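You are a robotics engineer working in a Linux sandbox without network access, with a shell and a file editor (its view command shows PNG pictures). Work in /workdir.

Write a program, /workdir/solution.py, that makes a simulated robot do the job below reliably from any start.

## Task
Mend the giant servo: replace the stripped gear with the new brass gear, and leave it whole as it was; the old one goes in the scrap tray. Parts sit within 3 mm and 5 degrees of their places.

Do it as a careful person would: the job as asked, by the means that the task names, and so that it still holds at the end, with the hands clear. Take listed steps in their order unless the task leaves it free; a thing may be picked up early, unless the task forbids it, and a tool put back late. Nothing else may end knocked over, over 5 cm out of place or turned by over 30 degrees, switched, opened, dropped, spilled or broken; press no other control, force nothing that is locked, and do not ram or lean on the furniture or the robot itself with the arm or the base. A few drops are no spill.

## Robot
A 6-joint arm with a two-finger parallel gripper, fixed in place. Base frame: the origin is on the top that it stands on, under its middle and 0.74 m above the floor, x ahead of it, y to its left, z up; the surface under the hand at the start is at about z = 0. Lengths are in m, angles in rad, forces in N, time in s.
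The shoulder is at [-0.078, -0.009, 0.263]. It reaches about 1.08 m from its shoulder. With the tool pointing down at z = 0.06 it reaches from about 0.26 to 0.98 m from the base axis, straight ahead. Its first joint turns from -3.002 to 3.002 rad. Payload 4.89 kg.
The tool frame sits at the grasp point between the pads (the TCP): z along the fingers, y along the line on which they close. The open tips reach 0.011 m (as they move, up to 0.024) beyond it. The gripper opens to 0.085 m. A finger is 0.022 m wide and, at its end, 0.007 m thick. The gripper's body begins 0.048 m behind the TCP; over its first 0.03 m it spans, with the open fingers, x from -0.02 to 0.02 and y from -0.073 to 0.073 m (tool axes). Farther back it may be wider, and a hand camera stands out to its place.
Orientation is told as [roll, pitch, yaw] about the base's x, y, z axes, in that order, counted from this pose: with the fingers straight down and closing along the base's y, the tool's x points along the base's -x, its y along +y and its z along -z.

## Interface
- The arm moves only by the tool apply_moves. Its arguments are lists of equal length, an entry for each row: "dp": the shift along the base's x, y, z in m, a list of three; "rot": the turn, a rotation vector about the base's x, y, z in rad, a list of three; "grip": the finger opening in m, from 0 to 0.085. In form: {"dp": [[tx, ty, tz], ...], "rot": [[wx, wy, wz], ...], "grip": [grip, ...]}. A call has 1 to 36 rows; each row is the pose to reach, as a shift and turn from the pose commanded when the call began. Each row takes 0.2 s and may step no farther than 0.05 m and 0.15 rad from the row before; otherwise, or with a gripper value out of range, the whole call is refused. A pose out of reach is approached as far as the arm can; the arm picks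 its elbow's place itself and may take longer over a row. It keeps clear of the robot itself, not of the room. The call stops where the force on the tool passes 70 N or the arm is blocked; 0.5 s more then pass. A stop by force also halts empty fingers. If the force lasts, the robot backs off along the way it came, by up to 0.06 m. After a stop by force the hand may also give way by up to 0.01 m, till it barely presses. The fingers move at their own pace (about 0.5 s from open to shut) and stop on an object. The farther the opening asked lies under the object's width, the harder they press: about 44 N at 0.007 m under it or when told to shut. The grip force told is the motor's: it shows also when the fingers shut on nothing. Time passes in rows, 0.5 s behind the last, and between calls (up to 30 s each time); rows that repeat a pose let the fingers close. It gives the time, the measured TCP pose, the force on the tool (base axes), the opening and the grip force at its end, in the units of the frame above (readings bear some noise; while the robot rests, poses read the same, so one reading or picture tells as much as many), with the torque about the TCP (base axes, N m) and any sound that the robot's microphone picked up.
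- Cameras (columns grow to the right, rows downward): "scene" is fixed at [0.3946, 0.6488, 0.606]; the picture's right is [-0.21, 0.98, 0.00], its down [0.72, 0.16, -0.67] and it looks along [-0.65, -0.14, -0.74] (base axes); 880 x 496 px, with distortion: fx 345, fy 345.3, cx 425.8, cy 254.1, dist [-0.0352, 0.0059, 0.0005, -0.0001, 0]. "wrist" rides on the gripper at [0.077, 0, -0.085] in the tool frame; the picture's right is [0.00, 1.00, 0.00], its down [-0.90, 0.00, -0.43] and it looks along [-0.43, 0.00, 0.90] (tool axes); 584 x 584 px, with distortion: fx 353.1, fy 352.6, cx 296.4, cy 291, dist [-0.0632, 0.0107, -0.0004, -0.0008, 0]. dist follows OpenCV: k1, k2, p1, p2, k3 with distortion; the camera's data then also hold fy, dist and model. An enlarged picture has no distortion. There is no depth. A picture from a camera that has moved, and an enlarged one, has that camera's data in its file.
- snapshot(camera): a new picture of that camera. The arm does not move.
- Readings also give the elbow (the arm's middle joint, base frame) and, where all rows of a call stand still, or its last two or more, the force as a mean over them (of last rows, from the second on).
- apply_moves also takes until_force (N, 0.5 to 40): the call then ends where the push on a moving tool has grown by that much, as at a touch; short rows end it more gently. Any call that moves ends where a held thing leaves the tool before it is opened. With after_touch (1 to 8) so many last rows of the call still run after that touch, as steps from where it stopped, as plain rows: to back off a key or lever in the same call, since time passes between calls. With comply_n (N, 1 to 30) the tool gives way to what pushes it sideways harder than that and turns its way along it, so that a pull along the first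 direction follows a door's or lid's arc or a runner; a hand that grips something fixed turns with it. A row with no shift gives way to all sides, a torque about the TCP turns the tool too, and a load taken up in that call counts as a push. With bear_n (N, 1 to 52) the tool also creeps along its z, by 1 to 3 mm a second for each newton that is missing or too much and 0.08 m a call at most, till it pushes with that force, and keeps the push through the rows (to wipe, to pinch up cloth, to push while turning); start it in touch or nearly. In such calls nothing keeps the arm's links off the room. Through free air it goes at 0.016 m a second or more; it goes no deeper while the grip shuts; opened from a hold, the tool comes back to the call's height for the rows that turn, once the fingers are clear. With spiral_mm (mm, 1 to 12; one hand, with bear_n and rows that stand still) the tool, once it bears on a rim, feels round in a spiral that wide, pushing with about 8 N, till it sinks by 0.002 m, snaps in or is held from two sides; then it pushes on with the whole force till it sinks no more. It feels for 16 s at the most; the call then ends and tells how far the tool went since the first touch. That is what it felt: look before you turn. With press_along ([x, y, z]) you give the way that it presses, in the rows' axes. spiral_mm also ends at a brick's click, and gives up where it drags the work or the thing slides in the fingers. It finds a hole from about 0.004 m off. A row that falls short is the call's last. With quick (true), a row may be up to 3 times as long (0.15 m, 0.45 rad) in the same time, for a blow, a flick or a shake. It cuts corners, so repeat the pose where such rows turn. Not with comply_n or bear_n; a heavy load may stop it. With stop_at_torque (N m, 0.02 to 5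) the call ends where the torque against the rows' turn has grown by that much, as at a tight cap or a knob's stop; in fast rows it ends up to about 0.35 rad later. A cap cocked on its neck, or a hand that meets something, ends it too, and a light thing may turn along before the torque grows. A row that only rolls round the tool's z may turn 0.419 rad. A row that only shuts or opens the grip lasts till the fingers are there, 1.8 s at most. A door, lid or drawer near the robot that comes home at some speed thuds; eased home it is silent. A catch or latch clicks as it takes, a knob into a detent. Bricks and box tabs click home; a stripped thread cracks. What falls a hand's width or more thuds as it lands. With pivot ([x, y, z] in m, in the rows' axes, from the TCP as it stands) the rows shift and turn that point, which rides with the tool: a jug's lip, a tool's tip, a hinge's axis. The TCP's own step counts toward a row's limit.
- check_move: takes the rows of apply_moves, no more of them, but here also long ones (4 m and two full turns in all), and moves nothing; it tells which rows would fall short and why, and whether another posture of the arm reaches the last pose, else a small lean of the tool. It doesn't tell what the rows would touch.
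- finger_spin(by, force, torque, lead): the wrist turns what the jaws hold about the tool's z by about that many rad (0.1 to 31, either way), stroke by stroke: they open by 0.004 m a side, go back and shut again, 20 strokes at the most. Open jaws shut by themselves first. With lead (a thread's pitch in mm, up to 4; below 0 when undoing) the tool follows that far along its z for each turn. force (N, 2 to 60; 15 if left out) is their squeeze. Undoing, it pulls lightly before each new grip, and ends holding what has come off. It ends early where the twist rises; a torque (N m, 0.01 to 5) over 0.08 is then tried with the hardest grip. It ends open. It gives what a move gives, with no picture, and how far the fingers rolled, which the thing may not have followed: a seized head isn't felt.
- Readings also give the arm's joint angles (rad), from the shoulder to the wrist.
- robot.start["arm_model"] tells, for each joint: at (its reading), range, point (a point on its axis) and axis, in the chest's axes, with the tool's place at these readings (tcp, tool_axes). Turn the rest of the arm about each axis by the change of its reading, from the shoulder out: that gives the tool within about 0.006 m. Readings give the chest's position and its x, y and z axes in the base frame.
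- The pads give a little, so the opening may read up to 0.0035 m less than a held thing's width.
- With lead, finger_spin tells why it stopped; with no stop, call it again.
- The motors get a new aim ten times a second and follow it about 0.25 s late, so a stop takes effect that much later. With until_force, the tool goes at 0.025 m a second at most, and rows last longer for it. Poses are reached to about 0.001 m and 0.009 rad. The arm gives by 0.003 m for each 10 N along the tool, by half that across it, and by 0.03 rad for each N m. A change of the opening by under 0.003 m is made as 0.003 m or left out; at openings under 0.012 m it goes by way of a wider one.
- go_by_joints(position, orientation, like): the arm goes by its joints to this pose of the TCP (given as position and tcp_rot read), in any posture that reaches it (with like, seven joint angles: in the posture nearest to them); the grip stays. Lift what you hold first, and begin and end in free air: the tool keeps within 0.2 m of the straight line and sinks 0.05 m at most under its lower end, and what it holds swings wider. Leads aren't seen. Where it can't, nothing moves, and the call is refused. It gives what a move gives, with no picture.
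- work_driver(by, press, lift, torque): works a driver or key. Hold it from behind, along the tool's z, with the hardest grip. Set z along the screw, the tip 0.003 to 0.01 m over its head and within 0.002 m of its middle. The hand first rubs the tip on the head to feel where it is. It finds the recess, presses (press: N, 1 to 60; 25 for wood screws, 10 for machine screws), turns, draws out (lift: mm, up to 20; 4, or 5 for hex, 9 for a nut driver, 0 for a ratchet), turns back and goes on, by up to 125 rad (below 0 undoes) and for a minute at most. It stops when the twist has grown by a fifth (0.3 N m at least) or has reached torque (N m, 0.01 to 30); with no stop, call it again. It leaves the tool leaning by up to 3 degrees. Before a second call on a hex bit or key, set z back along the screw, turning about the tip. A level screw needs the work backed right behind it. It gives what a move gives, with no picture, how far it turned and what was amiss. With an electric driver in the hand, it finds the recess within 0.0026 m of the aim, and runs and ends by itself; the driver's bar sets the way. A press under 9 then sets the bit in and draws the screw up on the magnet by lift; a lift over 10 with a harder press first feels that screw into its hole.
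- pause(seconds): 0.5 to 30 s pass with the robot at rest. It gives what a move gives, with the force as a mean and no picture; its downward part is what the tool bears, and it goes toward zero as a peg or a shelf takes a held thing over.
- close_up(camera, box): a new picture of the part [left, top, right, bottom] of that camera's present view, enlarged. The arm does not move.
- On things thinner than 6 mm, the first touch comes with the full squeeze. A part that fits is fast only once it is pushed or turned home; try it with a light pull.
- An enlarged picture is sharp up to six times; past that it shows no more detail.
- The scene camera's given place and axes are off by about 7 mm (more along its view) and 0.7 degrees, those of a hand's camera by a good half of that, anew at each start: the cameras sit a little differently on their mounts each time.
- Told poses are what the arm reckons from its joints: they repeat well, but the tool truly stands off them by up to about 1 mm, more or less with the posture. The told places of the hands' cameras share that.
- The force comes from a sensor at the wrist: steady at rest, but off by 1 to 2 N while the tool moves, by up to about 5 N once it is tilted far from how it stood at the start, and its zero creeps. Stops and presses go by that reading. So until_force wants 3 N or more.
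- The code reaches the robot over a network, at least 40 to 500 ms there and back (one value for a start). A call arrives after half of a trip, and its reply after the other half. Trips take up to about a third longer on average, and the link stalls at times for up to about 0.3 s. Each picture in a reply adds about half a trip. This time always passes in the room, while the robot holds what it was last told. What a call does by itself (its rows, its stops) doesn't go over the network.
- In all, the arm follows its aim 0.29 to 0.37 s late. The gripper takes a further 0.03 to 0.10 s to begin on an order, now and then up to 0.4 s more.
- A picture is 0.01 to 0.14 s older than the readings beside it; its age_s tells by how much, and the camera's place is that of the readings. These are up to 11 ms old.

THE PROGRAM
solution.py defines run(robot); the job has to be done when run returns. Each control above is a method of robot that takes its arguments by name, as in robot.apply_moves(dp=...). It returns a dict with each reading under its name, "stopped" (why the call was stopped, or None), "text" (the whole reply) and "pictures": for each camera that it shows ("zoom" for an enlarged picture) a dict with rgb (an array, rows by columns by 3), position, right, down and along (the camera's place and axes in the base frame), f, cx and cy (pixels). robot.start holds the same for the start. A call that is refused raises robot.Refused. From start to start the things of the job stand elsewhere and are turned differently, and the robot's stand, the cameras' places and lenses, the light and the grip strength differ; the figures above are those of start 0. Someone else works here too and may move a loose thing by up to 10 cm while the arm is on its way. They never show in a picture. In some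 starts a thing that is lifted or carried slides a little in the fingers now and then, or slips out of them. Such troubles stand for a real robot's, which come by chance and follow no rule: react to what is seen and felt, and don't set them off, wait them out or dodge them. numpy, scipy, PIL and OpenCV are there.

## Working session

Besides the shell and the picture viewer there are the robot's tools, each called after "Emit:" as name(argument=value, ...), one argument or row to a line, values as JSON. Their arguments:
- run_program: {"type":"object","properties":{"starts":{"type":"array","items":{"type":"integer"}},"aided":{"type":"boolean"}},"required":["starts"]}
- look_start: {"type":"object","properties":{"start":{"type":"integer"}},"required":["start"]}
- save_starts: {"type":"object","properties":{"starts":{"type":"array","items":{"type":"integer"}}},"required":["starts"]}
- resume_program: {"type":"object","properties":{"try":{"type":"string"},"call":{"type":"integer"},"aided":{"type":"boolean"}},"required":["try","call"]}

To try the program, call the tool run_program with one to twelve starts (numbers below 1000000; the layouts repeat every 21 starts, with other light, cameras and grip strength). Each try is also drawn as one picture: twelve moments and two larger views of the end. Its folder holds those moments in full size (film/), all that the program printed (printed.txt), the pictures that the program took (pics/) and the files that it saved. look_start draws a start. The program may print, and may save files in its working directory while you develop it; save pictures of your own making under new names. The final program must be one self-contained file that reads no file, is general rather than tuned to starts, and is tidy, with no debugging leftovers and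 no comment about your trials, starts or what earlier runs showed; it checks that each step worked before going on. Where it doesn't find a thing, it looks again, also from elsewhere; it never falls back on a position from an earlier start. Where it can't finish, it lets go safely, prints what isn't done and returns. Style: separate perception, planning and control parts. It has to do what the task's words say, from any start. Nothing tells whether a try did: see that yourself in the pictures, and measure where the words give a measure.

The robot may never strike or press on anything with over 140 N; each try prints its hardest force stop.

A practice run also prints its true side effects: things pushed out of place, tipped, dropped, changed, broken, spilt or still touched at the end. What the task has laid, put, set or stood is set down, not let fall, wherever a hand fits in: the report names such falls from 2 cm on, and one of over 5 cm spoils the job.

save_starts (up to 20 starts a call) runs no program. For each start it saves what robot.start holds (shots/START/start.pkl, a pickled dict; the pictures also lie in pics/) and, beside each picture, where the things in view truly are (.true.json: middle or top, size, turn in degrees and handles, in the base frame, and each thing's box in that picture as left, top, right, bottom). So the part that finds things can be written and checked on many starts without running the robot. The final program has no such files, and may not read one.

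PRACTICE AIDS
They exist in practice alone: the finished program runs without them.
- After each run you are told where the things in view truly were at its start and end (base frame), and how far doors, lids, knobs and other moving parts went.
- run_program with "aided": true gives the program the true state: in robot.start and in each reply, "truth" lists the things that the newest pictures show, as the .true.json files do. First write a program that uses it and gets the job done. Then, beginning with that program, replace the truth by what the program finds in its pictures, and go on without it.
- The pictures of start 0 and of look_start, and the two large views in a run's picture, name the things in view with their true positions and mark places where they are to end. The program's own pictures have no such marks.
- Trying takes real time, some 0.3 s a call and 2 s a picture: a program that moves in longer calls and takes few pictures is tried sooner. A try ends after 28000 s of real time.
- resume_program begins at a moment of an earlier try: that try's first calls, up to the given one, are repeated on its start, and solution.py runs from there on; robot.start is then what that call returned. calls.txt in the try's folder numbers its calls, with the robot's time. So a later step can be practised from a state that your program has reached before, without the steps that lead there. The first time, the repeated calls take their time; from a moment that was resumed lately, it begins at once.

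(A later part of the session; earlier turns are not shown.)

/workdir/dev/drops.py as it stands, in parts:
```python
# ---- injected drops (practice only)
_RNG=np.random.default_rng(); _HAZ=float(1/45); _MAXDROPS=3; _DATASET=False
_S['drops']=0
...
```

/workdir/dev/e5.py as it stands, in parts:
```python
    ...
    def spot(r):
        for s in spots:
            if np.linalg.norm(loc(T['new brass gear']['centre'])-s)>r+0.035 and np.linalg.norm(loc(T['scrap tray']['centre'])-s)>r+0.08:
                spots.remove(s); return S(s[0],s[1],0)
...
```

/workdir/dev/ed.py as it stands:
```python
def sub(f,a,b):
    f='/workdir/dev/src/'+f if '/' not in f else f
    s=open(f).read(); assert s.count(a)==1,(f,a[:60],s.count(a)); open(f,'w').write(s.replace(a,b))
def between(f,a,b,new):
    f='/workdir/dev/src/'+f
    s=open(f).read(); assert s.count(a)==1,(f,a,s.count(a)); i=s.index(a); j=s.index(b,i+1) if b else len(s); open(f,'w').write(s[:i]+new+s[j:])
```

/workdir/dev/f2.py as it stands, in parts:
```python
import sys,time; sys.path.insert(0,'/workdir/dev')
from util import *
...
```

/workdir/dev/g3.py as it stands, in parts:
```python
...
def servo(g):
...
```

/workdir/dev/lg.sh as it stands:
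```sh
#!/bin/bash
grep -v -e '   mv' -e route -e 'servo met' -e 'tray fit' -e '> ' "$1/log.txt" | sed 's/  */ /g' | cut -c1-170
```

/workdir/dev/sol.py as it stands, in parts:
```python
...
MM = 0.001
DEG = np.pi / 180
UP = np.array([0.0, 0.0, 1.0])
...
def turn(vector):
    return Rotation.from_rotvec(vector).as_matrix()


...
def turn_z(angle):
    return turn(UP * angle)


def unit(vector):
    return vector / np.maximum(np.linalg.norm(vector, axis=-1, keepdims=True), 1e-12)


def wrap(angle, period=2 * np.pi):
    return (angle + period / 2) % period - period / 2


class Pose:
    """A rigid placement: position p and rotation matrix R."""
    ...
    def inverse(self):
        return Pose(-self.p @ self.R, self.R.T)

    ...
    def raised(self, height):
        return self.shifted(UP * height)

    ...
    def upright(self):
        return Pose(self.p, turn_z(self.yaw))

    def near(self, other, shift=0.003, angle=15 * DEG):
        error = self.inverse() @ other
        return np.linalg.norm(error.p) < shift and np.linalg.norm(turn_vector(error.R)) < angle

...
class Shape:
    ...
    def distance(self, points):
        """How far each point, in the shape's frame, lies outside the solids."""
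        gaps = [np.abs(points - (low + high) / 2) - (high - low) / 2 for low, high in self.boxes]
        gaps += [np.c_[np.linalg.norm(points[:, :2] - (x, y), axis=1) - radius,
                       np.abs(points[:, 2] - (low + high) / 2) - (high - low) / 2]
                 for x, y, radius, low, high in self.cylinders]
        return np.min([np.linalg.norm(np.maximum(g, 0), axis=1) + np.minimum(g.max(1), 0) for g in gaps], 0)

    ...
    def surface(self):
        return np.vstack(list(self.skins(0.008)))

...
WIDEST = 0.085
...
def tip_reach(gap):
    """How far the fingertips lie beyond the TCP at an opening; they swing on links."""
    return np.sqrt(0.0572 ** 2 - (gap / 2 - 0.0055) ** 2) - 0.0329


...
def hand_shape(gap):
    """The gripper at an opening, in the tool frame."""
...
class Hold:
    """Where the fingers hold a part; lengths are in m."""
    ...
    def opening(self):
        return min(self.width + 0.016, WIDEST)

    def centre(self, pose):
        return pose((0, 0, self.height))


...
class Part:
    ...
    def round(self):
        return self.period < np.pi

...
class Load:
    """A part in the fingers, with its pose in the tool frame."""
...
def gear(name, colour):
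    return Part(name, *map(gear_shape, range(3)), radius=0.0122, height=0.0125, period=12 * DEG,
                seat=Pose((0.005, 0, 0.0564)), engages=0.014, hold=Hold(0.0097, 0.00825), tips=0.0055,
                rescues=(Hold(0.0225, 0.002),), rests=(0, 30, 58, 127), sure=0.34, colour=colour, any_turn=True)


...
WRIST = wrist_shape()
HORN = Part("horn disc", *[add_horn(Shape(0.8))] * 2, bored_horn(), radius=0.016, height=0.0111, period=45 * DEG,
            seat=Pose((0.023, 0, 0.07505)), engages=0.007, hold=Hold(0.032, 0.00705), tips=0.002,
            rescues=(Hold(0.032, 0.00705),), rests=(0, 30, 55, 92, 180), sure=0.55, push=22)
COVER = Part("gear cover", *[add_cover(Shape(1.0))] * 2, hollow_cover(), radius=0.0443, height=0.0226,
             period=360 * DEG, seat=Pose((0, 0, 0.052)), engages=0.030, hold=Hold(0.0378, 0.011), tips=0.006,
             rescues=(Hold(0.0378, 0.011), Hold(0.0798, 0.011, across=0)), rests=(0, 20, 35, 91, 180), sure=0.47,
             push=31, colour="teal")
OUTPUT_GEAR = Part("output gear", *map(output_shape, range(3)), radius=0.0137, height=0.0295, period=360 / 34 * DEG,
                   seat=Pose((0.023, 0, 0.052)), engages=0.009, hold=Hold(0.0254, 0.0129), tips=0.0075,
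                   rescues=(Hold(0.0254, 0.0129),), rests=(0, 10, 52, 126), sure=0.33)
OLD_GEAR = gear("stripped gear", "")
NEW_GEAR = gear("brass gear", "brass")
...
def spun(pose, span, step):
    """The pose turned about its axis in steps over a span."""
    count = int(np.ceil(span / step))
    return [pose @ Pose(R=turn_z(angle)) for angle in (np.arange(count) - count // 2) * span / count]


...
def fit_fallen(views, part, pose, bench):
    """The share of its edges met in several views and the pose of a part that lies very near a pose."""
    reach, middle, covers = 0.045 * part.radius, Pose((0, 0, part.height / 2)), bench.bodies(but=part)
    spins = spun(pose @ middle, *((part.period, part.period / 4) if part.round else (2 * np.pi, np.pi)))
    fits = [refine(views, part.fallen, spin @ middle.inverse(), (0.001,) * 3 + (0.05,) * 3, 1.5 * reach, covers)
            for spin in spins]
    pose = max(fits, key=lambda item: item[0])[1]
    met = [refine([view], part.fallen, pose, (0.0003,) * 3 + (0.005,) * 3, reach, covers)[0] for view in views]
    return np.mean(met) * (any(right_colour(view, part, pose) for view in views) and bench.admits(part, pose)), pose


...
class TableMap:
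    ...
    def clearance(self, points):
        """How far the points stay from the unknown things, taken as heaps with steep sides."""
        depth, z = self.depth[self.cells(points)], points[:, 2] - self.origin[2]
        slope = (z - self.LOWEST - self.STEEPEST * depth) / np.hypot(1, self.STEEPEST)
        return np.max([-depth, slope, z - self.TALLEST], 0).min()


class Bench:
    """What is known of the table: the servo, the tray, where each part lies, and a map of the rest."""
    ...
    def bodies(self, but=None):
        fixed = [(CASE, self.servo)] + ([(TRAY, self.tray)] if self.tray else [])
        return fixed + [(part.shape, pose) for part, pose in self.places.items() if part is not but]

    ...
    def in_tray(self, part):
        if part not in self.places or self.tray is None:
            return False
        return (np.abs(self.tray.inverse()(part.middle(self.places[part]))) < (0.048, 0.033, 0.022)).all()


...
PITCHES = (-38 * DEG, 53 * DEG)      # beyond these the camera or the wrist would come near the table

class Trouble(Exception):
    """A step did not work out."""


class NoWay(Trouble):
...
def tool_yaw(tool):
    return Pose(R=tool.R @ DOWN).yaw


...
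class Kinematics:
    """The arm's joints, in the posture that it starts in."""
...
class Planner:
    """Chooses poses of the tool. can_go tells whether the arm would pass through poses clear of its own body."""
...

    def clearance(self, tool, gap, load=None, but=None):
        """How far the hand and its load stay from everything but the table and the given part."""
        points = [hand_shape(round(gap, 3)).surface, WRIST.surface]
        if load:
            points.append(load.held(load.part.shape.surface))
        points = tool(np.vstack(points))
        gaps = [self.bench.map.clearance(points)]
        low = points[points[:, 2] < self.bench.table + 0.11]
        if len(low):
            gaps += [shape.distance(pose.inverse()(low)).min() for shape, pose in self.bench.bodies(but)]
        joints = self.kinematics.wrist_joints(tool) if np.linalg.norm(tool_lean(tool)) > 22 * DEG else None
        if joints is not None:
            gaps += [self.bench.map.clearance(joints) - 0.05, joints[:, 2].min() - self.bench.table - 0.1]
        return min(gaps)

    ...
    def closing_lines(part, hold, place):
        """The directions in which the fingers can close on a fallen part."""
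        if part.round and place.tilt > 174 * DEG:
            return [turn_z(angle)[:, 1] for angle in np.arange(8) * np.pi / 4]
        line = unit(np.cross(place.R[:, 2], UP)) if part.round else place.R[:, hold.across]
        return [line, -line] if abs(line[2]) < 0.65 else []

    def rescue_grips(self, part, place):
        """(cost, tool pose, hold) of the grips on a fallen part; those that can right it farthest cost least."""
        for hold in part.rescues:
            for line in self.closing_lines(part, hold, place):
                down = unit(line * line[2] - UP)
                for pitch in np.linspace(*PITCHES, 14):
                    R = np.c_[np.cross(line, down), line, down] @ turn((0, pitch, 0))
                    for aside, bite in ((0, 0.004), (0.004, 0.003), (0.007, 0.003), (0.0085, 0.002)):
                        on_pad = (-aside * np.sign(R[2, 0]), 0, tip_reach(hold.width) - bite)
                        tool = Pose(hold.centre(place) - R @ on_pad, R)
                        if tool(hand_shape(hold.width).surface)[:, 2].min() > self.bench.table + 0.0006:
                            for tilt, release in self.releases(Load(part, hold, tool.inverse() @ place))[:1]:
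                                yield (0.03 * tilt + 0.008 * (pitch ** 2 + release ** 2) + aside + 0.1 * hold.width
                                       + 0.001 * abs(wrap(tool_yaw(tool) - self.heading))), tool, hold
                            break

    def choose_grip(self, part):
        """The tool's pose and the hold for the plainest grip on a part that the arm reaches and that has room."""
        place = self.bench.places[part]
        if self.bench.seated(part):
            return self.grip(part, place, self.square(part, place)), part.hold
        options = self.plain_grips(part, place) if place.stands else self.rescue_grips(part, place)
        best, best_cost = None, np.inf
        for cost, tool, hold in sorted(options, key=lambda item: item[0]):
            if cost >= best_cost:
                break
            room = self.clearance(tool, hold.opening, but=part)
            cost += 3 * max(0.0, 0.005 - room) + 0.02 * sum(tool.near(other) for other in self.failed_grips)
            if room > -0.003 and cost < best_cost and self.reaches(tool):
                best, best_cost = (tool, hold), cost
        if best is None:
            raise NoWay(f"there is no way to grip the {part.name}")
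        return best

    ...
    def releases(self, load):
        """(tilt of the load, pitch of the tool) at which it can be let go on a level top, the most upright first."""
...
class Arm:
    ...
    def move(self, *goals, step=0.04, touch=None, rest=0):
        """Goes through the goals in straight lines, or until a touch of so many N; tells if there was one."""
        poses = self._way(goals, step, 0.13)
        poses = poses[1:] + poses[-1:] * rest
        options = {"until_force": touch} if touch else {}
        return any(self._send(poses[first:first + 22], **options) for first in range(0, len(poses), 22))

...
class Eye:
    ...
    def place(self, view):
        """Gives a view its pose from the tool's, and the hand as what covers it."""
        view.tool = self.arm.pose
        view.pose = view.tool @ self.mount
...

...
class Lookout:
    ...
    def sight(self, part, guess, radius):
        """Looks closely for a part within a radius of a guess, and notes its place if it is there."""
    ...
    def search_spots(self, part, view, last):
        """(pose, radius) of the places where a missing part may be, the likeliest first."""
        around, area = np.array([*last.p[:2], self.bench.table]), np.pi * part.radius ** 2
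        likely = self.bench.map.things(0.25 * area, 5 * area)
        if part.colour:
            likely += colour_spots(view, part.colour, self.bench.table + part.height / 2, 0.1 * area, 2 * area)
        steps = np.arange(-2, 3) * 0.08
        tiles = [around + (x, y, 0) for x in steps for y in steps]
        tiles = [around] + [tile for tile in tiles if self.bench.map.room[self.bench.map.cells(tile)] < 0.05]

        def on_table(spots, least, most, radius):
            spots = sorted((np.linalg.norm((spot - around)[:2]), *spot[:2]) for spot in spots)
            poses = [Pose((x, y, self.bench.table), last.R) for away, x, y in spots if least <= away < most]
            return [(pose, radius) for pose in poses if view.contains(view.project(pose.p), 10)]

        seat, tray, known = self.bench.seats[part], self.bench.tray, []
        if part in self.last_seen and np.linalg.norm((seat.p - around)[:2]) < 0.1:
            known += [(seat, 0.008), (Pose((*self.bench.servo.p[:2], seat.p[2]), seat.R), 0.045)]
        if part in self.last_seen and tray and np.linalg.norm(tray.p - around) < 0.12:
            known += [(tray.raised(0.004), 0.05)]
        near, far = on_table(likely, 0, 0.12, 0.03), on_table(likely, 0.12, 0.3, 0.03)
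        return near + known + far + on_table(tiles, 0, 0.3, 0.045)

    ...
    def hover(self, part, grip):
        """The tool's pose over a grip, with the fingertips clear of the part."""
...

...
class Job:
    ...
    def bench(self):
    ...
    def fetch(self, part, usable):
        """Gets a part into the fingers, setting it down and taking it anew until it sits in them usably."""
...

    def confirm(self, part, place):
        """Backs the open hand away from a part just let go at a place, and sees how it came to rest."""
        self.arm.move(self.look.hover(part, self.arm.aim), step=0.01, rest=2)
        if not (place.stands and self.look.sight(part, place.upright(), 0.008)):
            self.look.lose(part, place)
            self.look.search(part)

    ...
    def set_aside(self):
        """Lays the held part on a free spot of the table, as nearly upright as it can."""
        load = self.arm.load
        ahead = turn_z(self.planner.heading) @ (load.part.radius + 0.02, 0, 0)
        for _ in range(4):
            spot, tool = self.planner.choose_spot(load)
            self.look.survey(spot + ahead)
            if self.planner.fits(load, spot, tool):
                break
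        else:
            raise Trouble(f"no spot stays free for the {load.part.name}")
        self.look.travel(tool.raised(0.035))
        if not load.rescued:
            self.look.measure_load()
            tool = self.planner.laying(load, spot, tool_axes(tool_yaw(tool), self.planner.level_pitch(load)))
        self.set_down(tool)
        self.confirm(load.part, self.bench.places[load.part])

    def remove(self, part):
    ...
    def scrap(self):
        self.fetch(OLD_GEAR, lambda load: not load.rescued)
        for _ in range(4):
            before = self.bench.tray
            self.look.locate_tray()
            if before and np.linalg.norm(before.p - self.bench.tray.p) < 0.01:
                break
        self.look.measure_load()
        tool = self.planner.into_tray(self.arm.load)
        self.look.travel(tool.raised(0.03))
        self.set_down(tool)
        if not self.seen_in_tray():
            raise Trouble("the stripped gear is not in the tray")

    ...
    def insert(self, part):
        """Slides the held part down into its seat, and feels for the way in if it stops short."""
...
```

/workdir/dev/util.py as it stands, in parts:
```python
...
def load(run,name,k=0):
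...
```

View /tmp/m.png

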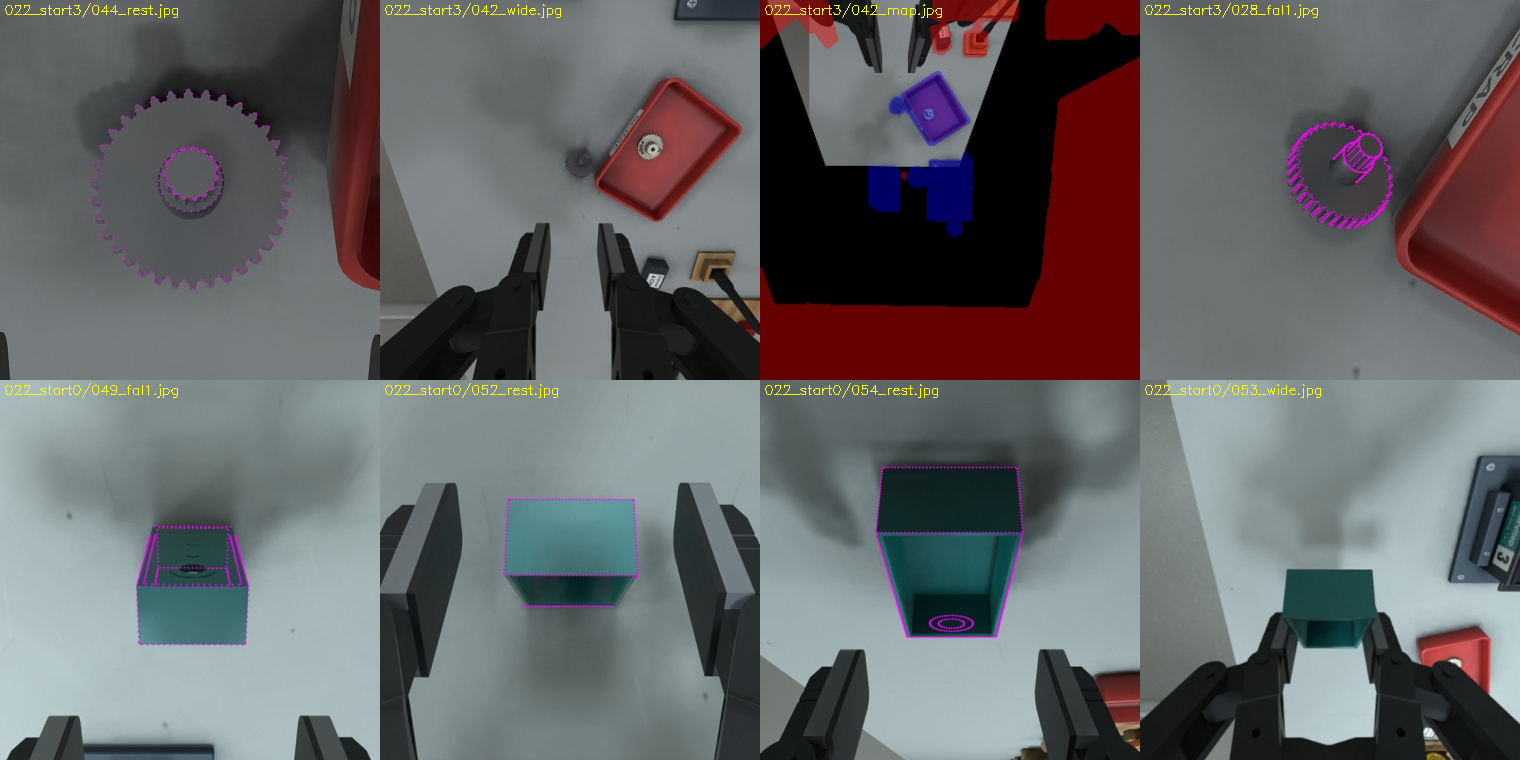

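```bash
cd /workdir/dev; cat > /tmp/e.py <<'EOF'
import sys; sys.path.insert(0,'/workdir/dev')
from ed import *
M='3_models.py'; P='6_plan.py'; J='8_job.py'; D='5_detect.py'
sub(M,"return min(self.width + 0.016, WIDEST)","return min(self.width + 0.010, WIDEST)")
sub(M,"rescues=(Hold(0.0225, 0.002),), rests=(0, 30, 58, 127), sure=0.34, colour=colour, any_turn=True)",
      "rescues=(Hold(0.0225, 0.002), Hold(0.0097, 0.0095)), rests=(0, 30, 58, 127), sure=0.34,\n                colour=colour, any_turn=True)")
sub(M,"rescues=(Hold(0.0254, 0.0129),), rests=(0, 10, 52, 126), sure=0.33)",
      "rescues=(Hold(0.0254, 0.0129), Hold(0.008, 0.021), Hold(0.011, 0.0045)), rests=(0, 10, 52, 126),\n                   sure=0.33)")
between(P,"    def clearance(self, tool, gap","        joints = self.kinematics.wrist_joints",'''    def clearance(self, tool, gap, load=None, but=None, slack=0.0):
        """How far the hand and its load stay from all but the table and the given part; slack is for the map."""
        hand = hand_shape(round(gap, 3))
        points = [hand.surface, WRIST.surface] + ([load.held(load.part.shape.surface)] if load else [])
        points = tool(np.vstack(points))
        gaps = [self.bench.map.clearance(points) + slack]
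        low = points[points[:, 2] < self.bench.table + 0.11]
        for shape, pose in self.bench.bodies(but) if len(low) else ():
            gaps.append(shape.distance(pose.inverse()(low)).min())
            if gaps[-1] < 0.008:
                gaps.append(hand.distance((tool.inverse() @ pose)(shape.surface)).min())
''')
sub(P,'''            room = self.clearance(tool, hold.opening, but=part)
            cost += 3 * max(0.0, 0.005 - room) + 0.02 * sum(tool.near(other) for other in self.failed_grips)
            if room > -0.003 and''','''            room = self.clearance(tool, hold.opening, but=part, slack=0.003)
            cost += 3 * max(0.0, 0.006 - room) + 0.02 * sum(tool.near(other) for other in self.failed_grips)
            if room > 0 and''')
between(P,"    def rescue_grips(self","    def choose_grip(self",'''    def bite(self, part, place, hold, R):
        """The tool's pose with the given axes that gets most of a hold between the pads, and how far off centre."""
        for aside, depth in BITES:
            tool = Pose(hold.centre(place) - R @ (aside, 0, tip_reach(hold.width) - depth), R)
            over_table = tool(hand_shape(hold.width).surface)[:, 2].min() - self.bench.table
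            beside = hand_shape(hold.width + 0.004).distance((tool.inverse() @ place)(part.shape.surface)).min()
            if min(over_table, beside) > 0.0006:
                return tool, abs(aside)
        return None, None

    def rescue_grips(self, part, place):
        """(cost, tool pose, hold) of the grips on a fallen part; those that can right it farthest cost least."""
        for hold in part.rescues:
            for line in self.closing_lines(part, hold, place):
                down = unit(line * line[2] - UP)
                for pitch in np.linspace(*PITCHES, 14):
                    axes = np.c_[np.cross(line, down), line, down] @ turn((0, pitch, 0))
                    tool, aside = self.bite(part, place, hold, axes)
                    for tilt, release in self.releases(Load(part, hold, tool.inverse() @ place))[:1] if tool else ():
                        yield (0.03 * tilt + 0.008 * (pitch ** 2 + release ** 2) + aside + 0.1 * hold.width
                               + 0.001 * abs(wrap(tool_yaw(tool) - self.heading))), tool, hold

''')
sub(P,"\n\n\nclass Trouble(","\nBITES = np.array([(0, 4), (4, 3), (-4, 3), (7, 3), (-7, 3), (8.5, 2), (-8.5, 2)]) * MM      # across and into the pads\n\n\nclass Trouble(")
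sub(J,'''        seat, tray, known = self.bench.seats[part], self.bench.tray, []
        if part in self.last_seen and np.linalg.norm((seat.p - around)[:2]) < 0.1:
            known += [(seat, 0.008), (Pose((*self.bench.servo.p[:2], seat.p[2]), seat.R), 0.045)]
        if part in self.last_seen and tray and np.linalg.norm(tray.p - around) < 0.12:
            known += [(tray.raised(0.004), 0.05)]
''','''        seat, tray, known = self.bench.seats[part], self.bench.tray, []
        if part in self.last_seen:
            known = [(seat, 0.008), (Pose((*self.bench.servo.p[:2], seat.p[2]), seat.R), 0.045)]
            known += [(tray.raised(0.004), 0.05)] if tray else []
            known.sort(key=lambda spot: np.linalg.norm((spot[0].p - around)[:2]) + spot[1])
''')
sub(J,'''    def confirm(self, part, place):
        """Backs the open hand away from a part just let go at a place, and sees how it came to rest."""
        self.arm.move(self.look.hover(part, self.arm.aim), step=0.01, rest=2)
        if not (place.stands and self.look.sight(part, place.upright(), 0.008)):
''','''    def confirm(self, part, place, plainly=True):
        """Backs the open hand away from a part just let go at a place, and sees how it came to rest."""
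        self.arm.move(self.look.hover(part, self.arm.aim), step=0.01, rest=2)
        if not (plainly and self.look.sight(part, place.upright(), 0.008)):
''')
sub(J,"        self.confirm(load.part, self.bench.places[load.part])\n","        self.confirm(load.part, self.bench.places[load.part], plainly=not load.rescued)\n")
sub(J,'''        self.fetch(OLD_GEAR, lambda load: not load.rescued)
''','''        try:
            self.fetch(OLD_GEAR, lambda load: not load.rescued)
        except NoWay:
            if self.bench.in_tray(OLD_GEAR):
                return
            raise
''')
sub(D,'''    spins = spun(pose @ middle, *((part.period, part.period / 4) if part.round else (2 * np.pi, np.pi)))
''','''    spins = spun(pose @ middle, *((part.period, part.period / 4) if part.round else (2 * np.pi, np.pi)))
    if len(views) > 1 and not part.round:
        spins += [spin @ Pose(R=turn((np.pi, 0, 0))) for spin in spins]
''')
sub('/workdir/dev/drops.py',"_MAXDROPS=3","_MAXDROPS=5")
sub('/workdir/dev/drops.py',"_HAZ=float(1/45)","_HAZ=float(1/70)")
EOF
python3 /tmp/e.py; ./build.sh harness.py drops.py; cat > /tmp/t.py <<'EOF'
import sys,pickle,time; sys.path.insert(0,'/workdir/dev')
from sol import *
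np.set_printoptions(precision=1,suppress=True)
s=pickle.load(open('/workdir/shots/0/start.pkl','rb'))
b=Bench(Pose((0.257,0.52,0),turn_z(np.pi/2))); b.map.depth=-np.ones(b.map.bare.shape)*0.1
pl=Planner(Kinematics(s),lambda *a:True,b,np.pi/2)
for part,tilts in ((OUTPUT_GEAR,(50,126,180)),(NEW_GEAR,(20,90,127,180)),(HORN,(18,92,180)),(COVER,(20,90,180))):
  for t in tilts:
    R=turn_z(0.5)@turn((0,t*DEG,0)); z=-(part.shape.surface@R.T)[:,2].min(); place=Pose((0.35,0.35,z),R); b.places[part]=place
    t0=time.time(); o=sorted(pl.rescue_grips(part,place),key=lambda x:x[0]); out=[]
    for h in part.rescues:
        for c,tool,hold in [x for x in o if x[2] is h][:1]:
            r=pl.releases(Load(part,hold,tool.inverse()@place))[0]
            out.append('w%.0f c%.3f pitch %.0f -> tilt %.0f at %.0f'%(hold.width*1e3,c,np.arcsin(tool.R[2,0])/DEG,r[0]/DEG,r[1]/DEG))
    print(part.name,t,out,'%.1fs'%(time.time()-t0))
EOF
python3 /tmp/t.py; cat f2.py | head -40
```

```text
output gear 50 ['w25 c0.007 pitch 25 -> tilt 0 at -25', 'w8 c0.007 pitch 46 -> tilt 0 at -4'] 0.1s
output gear 126 ['w25 c0.038 pitch 39 -> tilt 52 at -35', 'w11 c0.072 pitch -3 -> tilt 126 at -3'] 0.1s
output gear 180 ['w25 c0.072 pitch 25 -> tilt 126 at -29', 'w11 c0.073 pitch -3 -> tilt 126 at 51'] 0.3s
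brass gear 20 ['w22 c0.019 pitch -3 -> tilt 30 at 7', 'w10 c0.003 pitch 18 -> tilt 0 at -2'] 0.0s
brass gear 90 ['w22 c0.025 pitch 46 -> tilt 30 at -14', 'w10 c0.029 pitch 25 -> tilt 30 at -35'] 0.0s
brass gear 127 ['w22 c0.040 pitch 32 -> tilt 58 at -37'] 0.0s
brass gear 180 ['w22 c0.072 pitch 25 -> tilt 127 at -28'] 0.2s
horn disc 18 ['w32 c0.005 pitch 11 -> tilt 0 at -7'] 0.0s
horn disc 92 ['w32 c0.025 pitch 32 -> tilt 30 at -30'] 0.0s
horn disc 180 ['w32 c0.070 pitch 53 -> tilt 92 at -35'] 0.1s
gear cover 20 ['w38 c0.005 pitch 11 -> tilt 0 at -9', 'w80 c0.009 pitch -3 -> tilt 0 at -3'] 0.0s
gear cover 90 ['w38 c0.015 pitch 53 -> tilt 0 at -37'] 0.0s
gear cover 180 ['w38 c0.062 pitch -38 -> tilt 91 at 51', 'w80 c0.066 pitch -38 -> tilt 91 at 51'] 0.0s
import sys,time; sys.path.insert(0,'/workdir/dev')
from util import *
import sol as V
from sol import *
cv2.setNumThreads(1)
def cases(pat='',names=None):
    for d in sorted(glob.glob('/workdir/runs/01[37]_start*'))+sorted(glob.glob('/workdir/runs/02*_start*')):
        if pat not in d: continue
        G={}
        for f in sorted(glob.glob(d+'/*data.pkl')): G.setdefault(pickle.load(open(f,'rb'))['part'],[]).append(f)
        for n,fs in G.items():
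            if names and not any(k in n for k in names): continue
            vs=[hview(V,f) for f in fs]; v=vs[-1]
            t=v.r['truth'][n if n!='brass gear' else 'new brass gear']
            P={p.name:p for p in (HORN,COVER,OUTPUT_GEAR,OLD_GEAR,NEW_GEAR)}
            covers=[(CASE,v.servo)]+[(P[a].shape,Pose(p,R)) for a,p,R in v.r['bodies'] if a!=n]
            yield d.split('/')[-1],v.part,vs,t,covers
if __name__=='__main__':
  ims=[]
  for name,part,vs,t,covers in cases('',sys.argv[2:]):
    views=vs[-3:]; c=np.array(t['centre']); table=vs[0].servo.p[2]
    cen=np.array([c[0]+0.008,c[1]-0.006,table+(0 if c[2]-table<0.04 else 0.054)])
    t0=time.time()
    res=[(*find_fallen(views,part,Pose(cen),0.045,covers),0)]
    print(name,part.name,t['tilt'],len(vs),'err',np.round((part.middle(res[0][1])-c)*1e3,1),[(round(float(a),2),round(e),round(p.tilt/DEG)) for a,p,e in res[:1]+[r for r in res if abs(r[1].tilt-res[0][1].tilt)>0.35][:1]],'%.1fs'%(time.time()-t0),flush=True)
    ims.append(draw(V,views[-1],[(part.fallen,res[0][1])]))
  grid(ims,6,name='/workdir/pics/%s.png'%sys.argv[1],sz=260)
```

Emit:
run_program(
  starts=[0,3,6,2,4,7,10,11],
  aided=true,
)

```text
start 0: the program ran to its end; ended at 459 s after 280 calls; force stops 0; side effects: none; picture: runs/023_start0/film.png
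truly, at the start (base frame, m): new brass gear middle [0.311, 0.573, 0.006], turned -136.0 degrees; gear cover middle [0.257, 0.52, 0.063], turned 90.0 degrees; horn disc middle [0.257, 0.543, 0.081], turned 90.0 degrees; scrap tray top [0.269, 0.705, 0.004], turned 106.0 degrees; servo leaflet middle [-0.062, 0.534, 0.133], turned 102.0 degrees
truly, at the end (base frame, m): gear cover middle [0.257, 0.52, 0.063], turned 90.0 degrees; horn disc middle [0.258, 0.543, 0.081], turned 45.0 degrees; stripped gear middle [0.269, 0.703, 0.01], turned 90.0 degrees; scrap tray top [0.269, 0.705, 0.004], turned 106.0 degrees; scrap tray middle [0.269, 0.705, 0.011], turned 106.0 degrees; servo leaflet middle [-0.062, 0.534, 0.133], turned 102.0 degrees; rover aerial middle [0.205, 0.827, 0.044], turned 90.0 degrees; aerial block middle [0.205, 0.827, 0.007], turned 90.0 degrees; rover receiver middle [0.277, 0.833, 0.008], turned 80.0 degrees; rover wheel middle [0.26, 0.905, 0.032], turned -67.0 degrees
Trying again, since the horn disc slipped out of the fingers.
Trying again, since the output gear slipped out of the fingers.
Trying again, since the brass gear slipped out of the fingers.
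The servo is mended and the stripped gear is in the scrap tray.
t 458.4 pics 64 cpu 77

start 3: the program ran to its end; ended at 2709 s after 1595 calls; force stops 0; side effects: none; picture: runs/023_start3/film.png
truly, at the start (base frame, m): new brass gear middle [0.702, -0.487, -0.054], turned 63.0 degrees; gear cover middle [0.693, -0.57, 0.003], turned -90.0 degrees; horn disc middle [0.693, -0.593, 0.021], turned -90.0 degrees; scrap tray top [0.654, -0.735, -0.056], turned -122.0 degrees
truly, at the end (base frame, m): gear cover middle [0.693, -0.57, 0.003], turned -90.0 degrees; horn disc middle [0.693, -0.593, 0.021], turned -92.0 degrees; stripped gear middle [0.643, -0.729, -0.05], turned -61.0 degrees; scrap tray top [0.654, -0.736, -0.056], turned -122.0 degrees; scrap tray middle [0.654, -0.736, -0.049], turned -122.0 degrees; servo leaflet middle [1.001, -0.541, 0.073], turned -85.0 degrees; rover aerial middle [0.745, -0.877, -0.016], turned -90.0 degrees; aerial block middle [0.745, -0.877, -0.053], turned -90.0 degrees; rover receiver middle [0.673, -0.883, -0.052], turned -100.0 degrees; rover wheel middle [0.69, -0.955, -0.028], turned 113.0 degrees
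Trying again, since the output gear slipped out of the fingers.
Trying again, since the output gear does not stay where it was seen.
Trying again, since the output gear does not stay where it was seen.
Trying again, since the output gear slipped out of the fingers.
Trying again, since the output gear slipped out of the fingers.
Trying again, since the output gear slipped out of the fingers.
Trying again, since the output gear slipped out of the fingers.
The servo is mended and the stripped gear is in the scrap tray.
t 2709.0 pics 988 cpu 986

start 6: the program ran to its end; ended at 356 s after 233 calls; force stops 0; side effects: none; picture: runs/023_start6/film.png
truly, at the start (base frame, m): new brass gear middle [0.698, -0.472, -0.054], turned 41.0 degrees; gear cover middle [0.693, -0.57, 0.003], turned -90.0 degrees; horn disc middle [0.693, -0.593, 0.021], turned -90.0 degrees; scrap tray top [0.572, -0.713, -0.056], turned -75.0 degrees
truly, at the end (base frame, m): gear cover middle [0.693, -0.57, 0.003], turned -90.0 degrees; horn disc middle [0.693, -0.593, 0.021], turned -45.0 degrees; stripped gear middle [0.572, -0.711, -0.05], turned -90.0 degrees; scrap tray top [0.572, -0.713, -0.056], turned -75.0 degrees; servo leaflet middle [0.911, -0.452, 0.073], turned -105.0 degrees; scrap tray middle [0.572, -0.713, -0.049], turned -75.0 degrees; rover aerial middle [0.745, -0.877, -0.016], turned -90.0 degrees; aerial block middle [0.745, -0.877, -0.053], turned -90.0 degrees; rover receiver middle [0.673, -0.883, -0.052], turned -100.0 degrees; rover wheel middle [0.69, -0.955, -0.028], turned 113.0 degrees
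Trying again, since the horn disc slipped out of the fingers.
Trying again, since the gear cover slipped out of the fingers.
The servo is mended and the stripped gear is in the scrap tray.
t 356.0 pics 53 cpu 57

start 2: the program ran to its end; ended at 620 s after 349 calls; force stops 3, the hardest at 73 N; side effects: none; picture: runs/023_start2/film.png
truly, at the start (base frame, m): new brass gear middle [0.777, -0.653, -0.054], turned 177.0 degrees; gear cover middle [0.693, -0.57, 0.003], turned -90.0 degrees; horn disc middle [0.693, -0.593, 0.021], turned -90.0 degrees; scrap tray top [0.595, -0.714, -0.056], turned -127.0 degrees
truly, at the end (base frame, m): gear cover middle [0.693, -0.57, 0.003], turned -90.0 degrees; horn disc middle [0.693, -0.593, 0.021], turned -90.0 degrees; stripped gear middle [0.596, -0.712, -0.05], turned -89.0 degrees; scrap tray top [0.595, -0.714, -0.056], turned -127.0 degrees; scrap tray middle [0.595, -0.714, -0.049], turned -127.0 degrees; servo leaflet middle [0.969, -0.61, 0.073], turned -103.0 degrees; rover aerial middle [0.745, -0.877, -0.016], turned -90.0 degrees; aerial block middle [0.745, -0.877, -0.053], turned -90.0 degrees; rover receiver middle [0.673, -0.883, -0.052], turned -100.0 degrees; rover wheel middle [0.69, -0.955, -0.028], turned 113.0 degrees
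Trying again, since the gear cover slipped out of the fingers.
Trying again, since the output gear slipped out of the fingers.
Trying again, since the stripped gear slipped out of the fingers.
Trying again, since the brass gear slipped out of the fingers.
Trying again, since the output gear slipped out of the fingers.
Trying again, since the arm did not get there (stopped in row 3: the force on the tool passed its limit at 73 N (the readings are from after the stop); the commanded pose is now the measured one).
Trying again, since the arm did not get there (stopped in row 3: the force on the tool passed its limit at 70 N (the readings are from after the stop); the commanded pose is now the measured one).
Trying again, since the arm did not get there (stopped in row 3: the force on the tool passed its limit at 70 N (the readings are from after the stop); the commanded pose is now the measured one).
Trying again, since the arm did not get there (stopped in row 3: the held thing left the tool; the commanded pose is now the measured one).
The servo is mended and the stripped gear is in the scrap tray.
t 620.3 pics 80 cpu 121

start 4: the program ran to its end; ended at 3185 s after 1894 calls; force stops 0; side effects: none; picture: runs/023_start4/film.png
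truly, at the start (base frame, m): new brass gear middle [0.593, -0.641, -0.054], turned -7.0 degrees; gear cover middle [0.693, -0.57, 0.003], turned -90.0 degrees; horn disc middle [0.693, -0.593, 0.021], turned -90.0 degrees; scrap tray top [0.704, -0.753, -0.056], turned -71.0 degrees
truly, at the end (base frame, m): output gear middle [0.693, -0.593, 0.007], turned 5.0 degrees; gear cover middle [0.693, -0.57, 0.003], turned -90.0 degrees; horn disc middle [0.567, -0.541, -0.054], turned -76.0 degrees; stripped gear middle [0.693, -0.722, -0.05], turned -94.0 degrees; scrap tray top [0.704, -0.753, -0.056], turned -71.0 degrees; scrap tray middle [0.704, -0.753, -0.049], turned -71.0 degrees; servo leaflet middle [0.998, -0.671, 0.073], turned -86.0 degrees; rover aerial middle [0.745, -0.877, -0.016], turned -90.0 degrees; aerial block middle [0.745, -0.877, -0.053], turned -90.0 degrees; rover receiver middle [0.673, -0.883, -0.052], turned -100.0 degrees; rover wheel middle [0.69, -0.955, -0.028], turned 113.0 degrees
Trying again, since the horn disc slipped out of the fingers.
Trying again, since the output gear slipped out of the fingers.
Trying again, since the output gear slipped out of the fingers.
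Trying again, since the brass gear slipped out of the fingers.
Trying again, since the output gear slipped out of the fingers.
Trying again, since the horn disc cannot be stood upright.
Trying again, since the horn disc cannot be stood upright.
Trying again, since the horn disc cannot be stood upright.
Trying again, since the horn disc cannot be stood upright.
Trying again, since the horn disc cannot be stood upright.
Trying again, since the horn disc cannot be stood upright.
Stopped, since the horn disc cannot be stood upright. Not done: put back the horn disc; see that the stripped gear is still in the tray.
t 3184.9 pics 415 cpu 563

start 7: the program ran to its end; ended at 502 s after 321 calls; force stops 0; side effects: none; picture: runs/023_start7/film.png
truly, at the start (base frame, m): new brass gear middle [0.576, -0.561, -0.054], turned 93.0 degrees; gear cover middle [0.693, -0.57, 0.003], turned -90.0 degrees; horn disc middle [0.693, -0.593, 0.021], turned -90.0 degrees; scrap tray top [0.624, -0.771, -0.056], turned -178.0 degrees
truly, at the end (base frame, m): gear cover middle [0.693, -0.57, 0.003], turned -90.0 degrees; horn disc middle [0.693, -0.593, 0.021], turned 46.0 degrees; stripped gear middle [0.61, -0.759, -0.05], turned -87.0 degrees; scrap tray top [0.624, -0.771, -0.056], turned -178.0 degrees; scrap tray middle [0.624, -0.771, -0.049], turned -178.0 degrees; servo leaflet middle [0.954, -0.465, 0.073], turned -78.0 degrees; rover aerial middle [0.745, -0.877, -0.016], turned -90.0 degrees; aerial block middle [0.745, -0.877, -0.053], turned -90.0 degrees; rover receiver middle [0.673, -0.883, -0.052], turned -100.0 degrees; rover wheel middle [0.69, -0.955, -0.028], turned 113.0 degrees
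Trying again, since the horn disc slipped out of the fingers.
Trying again, since the output gear slipped out of the fingers.
Trying again, since the stripped gear slipped out of the fingers.
Trying again, since the brass gear slipped out of the fingers.
Trying again, since the gear cover slipped out of the fingers.
The servo is mended and the stripped gear is in the scrap tray.
t 502.3 pics 75 cpu 109

start 10: the program ran to its end; ended at 791 s after 436 calls; force stops 0; side effects: none; picture: runs/023_start10/film.png
truly, at the start (base frame, m): new brass gear middle [0.749, -0.604, -0.054], turned -45.0 degrees; gear cover middle [0.693, -0.57, 0.003], turned -90.0 degrees; horn disc middle [0.693, -0.593, 0.021], turned -90.0 degrees; scrap tray top [0.771, -0.74, -0.056], turned -36.0 degrees
truly, at the end (base frame, m): new brass gear middle [0.693, -0.575, 0.003], turned -66.0 degrees; output gear middle [0.837, -0.573, -0.049], turned -92.0 degrees; gear cover middle [0.583, -0.45, -0.049], turned -90.0 degrees; horn disc middle [0.583, -0.55, -0.054], turned -90.0 degrees; stripped gear middle [0.749, -0.725, -0.05], turned -84.0 degrees; scrap tray top [0.771, -0.74, -0.056], turned -36.0 degrees; scrap tray middle [0.771, -0.74, -0.049], turned -36.0 degrees; servo leaflet middle [0.999, -0.577, 0.073], turned -94.0 degrees; rover aerial middle [0.745, -0.877, -0.016], turned -90.0 degrees; aerial block middle [0.745, -0.877, -0.053], turned -90.0 degrees; rover receiver middle [0.673, -0.883, -0.052], turned -100.0 degrees; rover wheel middle [0.69, -0.955, -0.028], turned 113.0 degrees
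Trying again, since the output gear slipped out of the fingers.
Trying again, since the output gear slipped out of the fingers.
Trying again, since the output gear slipped out of the fingers.
Trying again, since the output gear slipped out of the fingers.
Trying again, since there is no way to grip the output gear.
Trying again, since there is no way to grip the output gear.
Trying again, since there is no way to grip the output gear.
Stopped, since there is no way to grip the output gear. Not done: put back the output gear; put back the gear cover; put back the horn disc; see that the stripped gear is still in the tray.
t 790.9 pics 111 cpu 240

start 11: the program ran to its end; ended at 568 s after 357 calls; force stops 0; side effects: servo gear worn was dropped, not set down; picture: runs/023_start11/film.png
truly, at the start (base frame, m): new brass gear middle [0.289, 0.606, 0.006], turned 160.0 degrees; gear cover middle [0.257, 0.52, 0.063], turned 90.0 degrees; horn disc middle [0.257, 0.543, 0.081], turned 90.0 degrees; scrap tray top [0.259, 0.701, 0.004], turned 107.0 degrees; scrap tray middle [0.259, 0.701, 0.011], turned 107.0 degrees; servo leaflet middle [-0.014, 0.539, 0.133], turned 111.0 degrees; rover receiver middle [0.277, 0.833, 0.008], turned 80.0 degrees
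truly, at the end (base frame, m): gear cover middle [0.257, 0.52, 0.063], turned 90.0 degrees; horn disc middle [0.258, 0.543, 0.081], turned 89.0 degrees; stripped gear middle [0.259, 0.701, 0.01], turned 82.0 degrees; scrap tray top [0.259, 0.701, 0.004], turned 107.0 degrees; scrap tray middle [0.259, 0.701, 0.011], turned 107.0 degrees; servo leaflet middle [-0.014, 0.539, 0.133], turned 111.0 degrees; rover aerial middle [0.205, 0.827, 0.044], turned 90.0 degrees; aerial block middle [0.205, 0.827, 0.007], turned 90.0 degrees; rover receiver middle [0.277, 0.833, 0.008], turned 80.0 degrees; rover wheel middle [0.26, 0.905, 0.032], turned -67.0 degrees
Trying again, since the gear cover slipped out of the fingers.
Trying again, since the output gear slipped out of the fingers.
Trying again, since the stripped gear slipped out of the fingers.
Trying again, since the stripped gear slipped out of the fingers.
Trying again, since the stripped gear slipped out of the fingers.
The servo is mended and the stripped gear is in the scrap tray.
t 568.2 pics 88 cpu 141
```

```bash
cd /workdir; L(){ dev/lg.sh runs/023_start$1 | grep -v -e 'met 0\.[012]' -e CHECK -e SHORT| cut -c1-150; }; echo == 2; grep -B14 -m1 'TROUBLE the arm' runs/023_start2/log.txt | grep -v -e route -e 'tray fit' -e SHORT| sed 's/  */ /g' | cut -c1-170; echo == 4; L 4 | grep -B14 -m1 'cannot be'; echo == 3; L 3 | grep -A22 -m1 INJECT; echo == 10; L 10 | grep -B6 -m1 'no way'
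```

```text
== 2
 474.3 > goes_home output gear
 474.3 = height_over_seat 7.1 lat [-0.42 -0.03 7.08] 0.0s
 474.3 held 64 output gear met 0.64 shift [ 0.06 -0.03 0.04] turn -0.1 tilt 0.6 err [ 0.66 0. -0.21] yaw 0.1 tilt 0.5/0 0.5s
 474.3 = height_over_seat 7.0 lat [-0.48 -0.06 7.04] 0.0s
 486.9 mv 10 [0. 0. 0.] {'bear_n': 6, 'spiral_mm': 3} p [0.6938, -0.5932, -0.0076] F [0.3, -0.9, 2.1] gap 0.0385 ["joints allow a turn about the tool's z of: [2.269, -3.6
 488.7 mv 1 [0. 0. 0.] {} p [0.6938, -0.5932, -0.0075] F [-1.2, 0.6, 1.5] gap 0.0385 []
 488.7 INJECT output gear row 8 of 10 fast [23.04 0.43 52.24]
 488.7 TROUBLE the output gear slipped out of the fingers [([0.693, -0.593, 0.007], 0)] [ 693.8 -593.2 -7.5]
 489.8 mv 1 [0. 0. 0.] {} p [0.6938, -0.5933, -0.0075] F [-0.7, 0.4, 0.9] gap 0.0382 []
 493.8 mv 17 [ 0. 0. 82.76] {'until_force': 30} p [0.6937, -0.5933, -0.0075] F [-0.2, -0.4, -3.7] gap 0.0382 ['stopped in row 5: the force on the tool changed by as much 
 493.8 > search output gear
 495.5 mv 10 [ -0.44 -1.04 277.76] {} p [0.694, -0.5916, 0.0018] F [-3.8, 5.1, 2.9] gap 0.0382 ['stopped in row 3: the force on the tool passed its limit at 73 N (the ']
 495.5 TROUBLE the arm did not get there (stopped in row 3: the force on the tool passed its limit at 73 N (the readings are from after the stop); the commanded pose is n
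== 4
 799.5 = choose_grip (0, -3, 0.032) 0.2s
 806.7 rest 106 horn disc met 0.82 r 0.008 shift [-0.15 0.2 0.09] err [ 0.16 0.1 -1.11] yaw 19.4 tilt 179.9/180 0.2s
 815.2 = choose_spot (array([ -29.76, -130.06, 0. ]), 0, 'pitch', -3, 'tilt', 180) 0.0s
 848.3 fallen 111 horn disc met 0.86 at [ -30.02 -126.79 0. ] r 0.03 err [-0.35 0.15 0.49] yaw -11.1 tilt 179.0/180 8.6s
 861.0 rest 113 horn disc met 0.84 r 0.02 shift [-0.03 -0.56 -1.66] err [ 0.32 0.06 -1.17] yaw -16.3 tilt 179.7/180 0.2s
 861.0 = choose_grip (0, -3, 0.032) 0.2s
 868.2 rest 114 horn disc met 0.81 r 0.008 shift [-0.03 0.44 0. ] err [-0.14 0.03 -1.17] yaw 10.8 tilt 179.9/180 0.2s
 876.8 = choose_spot (array([-149.91, -50.28, 0.01]), 0, 'pitch', -3, 'tilt', 180) 0.0s
 909.8 fallen 119 horn disc met 0.85 at [-150.77 -49.9 0.01] r 0.03 err [ 0.08 -0.01 -0.01] yaw 14.1 tilt 179.5/180 8.5s
 922.5 rest 121 horn disc met 0.83 r 0.02 shift [ 0.39 -0.15 -1.24] err [ 0.3 0.36 -1.25] yaw 19.0 tilt 179.8/180 0.2s
 922.5 = choose_grip (0, -3, 0.032) 0.2s
 929.6 rest 122 horn disc met 0.81 r 0.008 shift [-0.12 0.55 0.39] err [-0.25 0.23 -0.86] yaw -0.8 tilt 179.8/180 0.2s
 938.1 = choose_spot (array([ -29.76, -130.06, 0. ]), 0, 'pitch', -3, 'tilt', 180) 0.0s
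 971.5 fallen 127 horn disc met 0.86 at [ -30.01 -127.49 0. ] r 0.03 err [ 0.04 0.89 -0.17] yaw 9.9 tilt 179.3/180 8.5s
 971.5 TROUBLE the horn disc cannot be stood upright [([0.563, -0.54, -0.054], 180)] [ 565. -539.9 99.5]
== 3
 131.8 INJECT output gear row 0 of 7 fast [-26.81 -34.56 134.5 ]
 131.8 TROUBLE the output gear slipped out of the fingers [([0.701, -0.674, -0.047], 50)] [ 658.5 -543.2 74. ]
 272.6 fallen 32 output gear met 0.49 at [104.99 9.89 -0. ] r 0.03 err [-0.46 -0.31 1.02] yaw -0.0 tilt 50.0/50 13.9s
 272.6 = choose_grip (0, 0, 0.0097) 0.0s
 293.4 rest 33 stripped gear met 0.64 r 0.008 shift [ 0.24 -0.04 -0.68] err [ 0.05 0.27 -1.03] yaw 0.5 tilt 0.1/0 0.6s
 307.8 held 35 stripped gear met 0.62 shift [0.03 0.12 0.02] turn 0.5 tilt 0.3 err [ 0.31 -0.15 -0.63] yaw 1.0 tilt 5.3/5 0.3s
 307.8 = into_tray (array([ 0.73, 14.32, 35.26]), 29, 5) 0.1s
 326.8 rest 37 stripped gear met 0.80 r 0.045 shift [-10.71 5.39 -1.08] err [ 1.08 0.05 -0.83] yaw -0.1 tilt 0.1/0 0.5s
 331.9 rest 40 brass gear met 0.88 r 0.03 shift [-1.3 0.51 -2.93] err [ 0.8 -0.41 -2.68] yaw 0.5 tilt 0.1/0 0.7s
 338.1 rest 42 brass gear met 0.89 r 0.02 shift [0.89 0.16 2.11] err [ 0.65 0.49 -0.57] yaw 0.5 tilt 0.1/0 0.7s
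 338.1 = choose_grip (0, 0, 0.0097) 0.0s
 351.3 rest 45 brass gear met 0.88 r 0.03 shift [ 1. -1.5 -1.84] err [ 0.64 0.32 -1.59] yaw 0.4 tilt 0.1/0 0.6s
 356.7 rest 47 brass gear met 0.89 r 0.02 shift [-0.09 0.11 0.91] err [ 0.53 0.23 -0.68] yaw 0.4 tilt 0.1/0 0.6s
 356.7 = choose_grip (0, 0, 0.0097) 0.0s
 364.9 rest 48 brass gear met 0.88 r 0.008 shift [0.14 0.19 0.55] err [ 0.33 0.37 -0.13] yaw 0.5 tilt 0.1/0 0.6s
 382.0 held 49 brass gear met 0.86 shift [-0.01 -0.07 -0.01] turn -0.3 tilt 0.9 err [ 0.21 0.02 -0.42] yaw 0.4 tilt 0.8/1 0.3s
 391.6 = height_over_seat -0.6 lat [ 0.5 -0.05 -0.56] 0.0s
 395.1 rest 50 brass gear met 0.89 r 0.008 shift [ 0.08 -0.17 -0.28] err [ 0.16 0.11 -0.63] yaw 0.2 tilt 0.1/0 0.6s
 518.7 fallen 127 output gear met 0.49 at [107.15 9.29 -0. ] r 0.03 err [-0.38 -0.34 0.79] yaw 0.1 tilt 50.4/50 12.5s
 655.9 fallen 205 output gear met 0.49 at [106.39 9.02 -0. ] r 0.03 err [-0.37 -0.04 0.86] yaw 0.0 tilt 50.6/50 13.3s
 795.7 fallen 283 output gear met 0.48 at [106.36 9.16 -0. ] r 0.03 err [-0.37 -0.1 0.85] yaw 0.1 tilt 50.5/50 12.1s
 932.1 fallen 361 output gear met 0.50 at [106.28 8.05 -0. ] r 0.03 err [-0.44 -0.13 0.95] yaw 0.2 tilt 50.3/50 12.8s
 932.1 TROUBLE the output gear does not stay where it was seen [([0.701, -0.674, -0.047], 50)] [ 692.7 -666.2 99.8]
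== 10
 650.3 rest 90 output gear met 0.43 r 0.008 shift [-0.04 0.07 0.29] err [-0.34 -0.41 -0.55] yaw -0.4 tilt 126.8/126 0.4s
 658.3 = choose_spot (array([-149.94, 10.84, 0. ]), 0, 'pitch', -4, 'tilt', 126) 0.0s
 661.6 INJECT output gear row 2 of 9 fast [-58.75 48.95 135.85]
 661.6 TROUBLE the output gear slipped out of the fingers [([0.837, -0.573, -0.049], 126)] [ 741.8 -511.4 76.3]
 759.2 fallen 103 output gear met 0.45 at [ 3.77 147.31 0. ] r 0.03 err [-0.01 0.18 0.66] yaw -2.0 tilt 123.9/126 13.6s
 776.8 rest 105 output gear met 0.44 r 0.02 shift [ 0.22 -0.98 -1.04] err [ 0.83 0.43 -0.56] yaw -1.8 tilt 124.7/126 0.3s
 776.8 TROUBLE there is no way to grip the output gear [([0.837, -0.573, -0.049], 126)] [ 827.9 -552.5 75.1]
```

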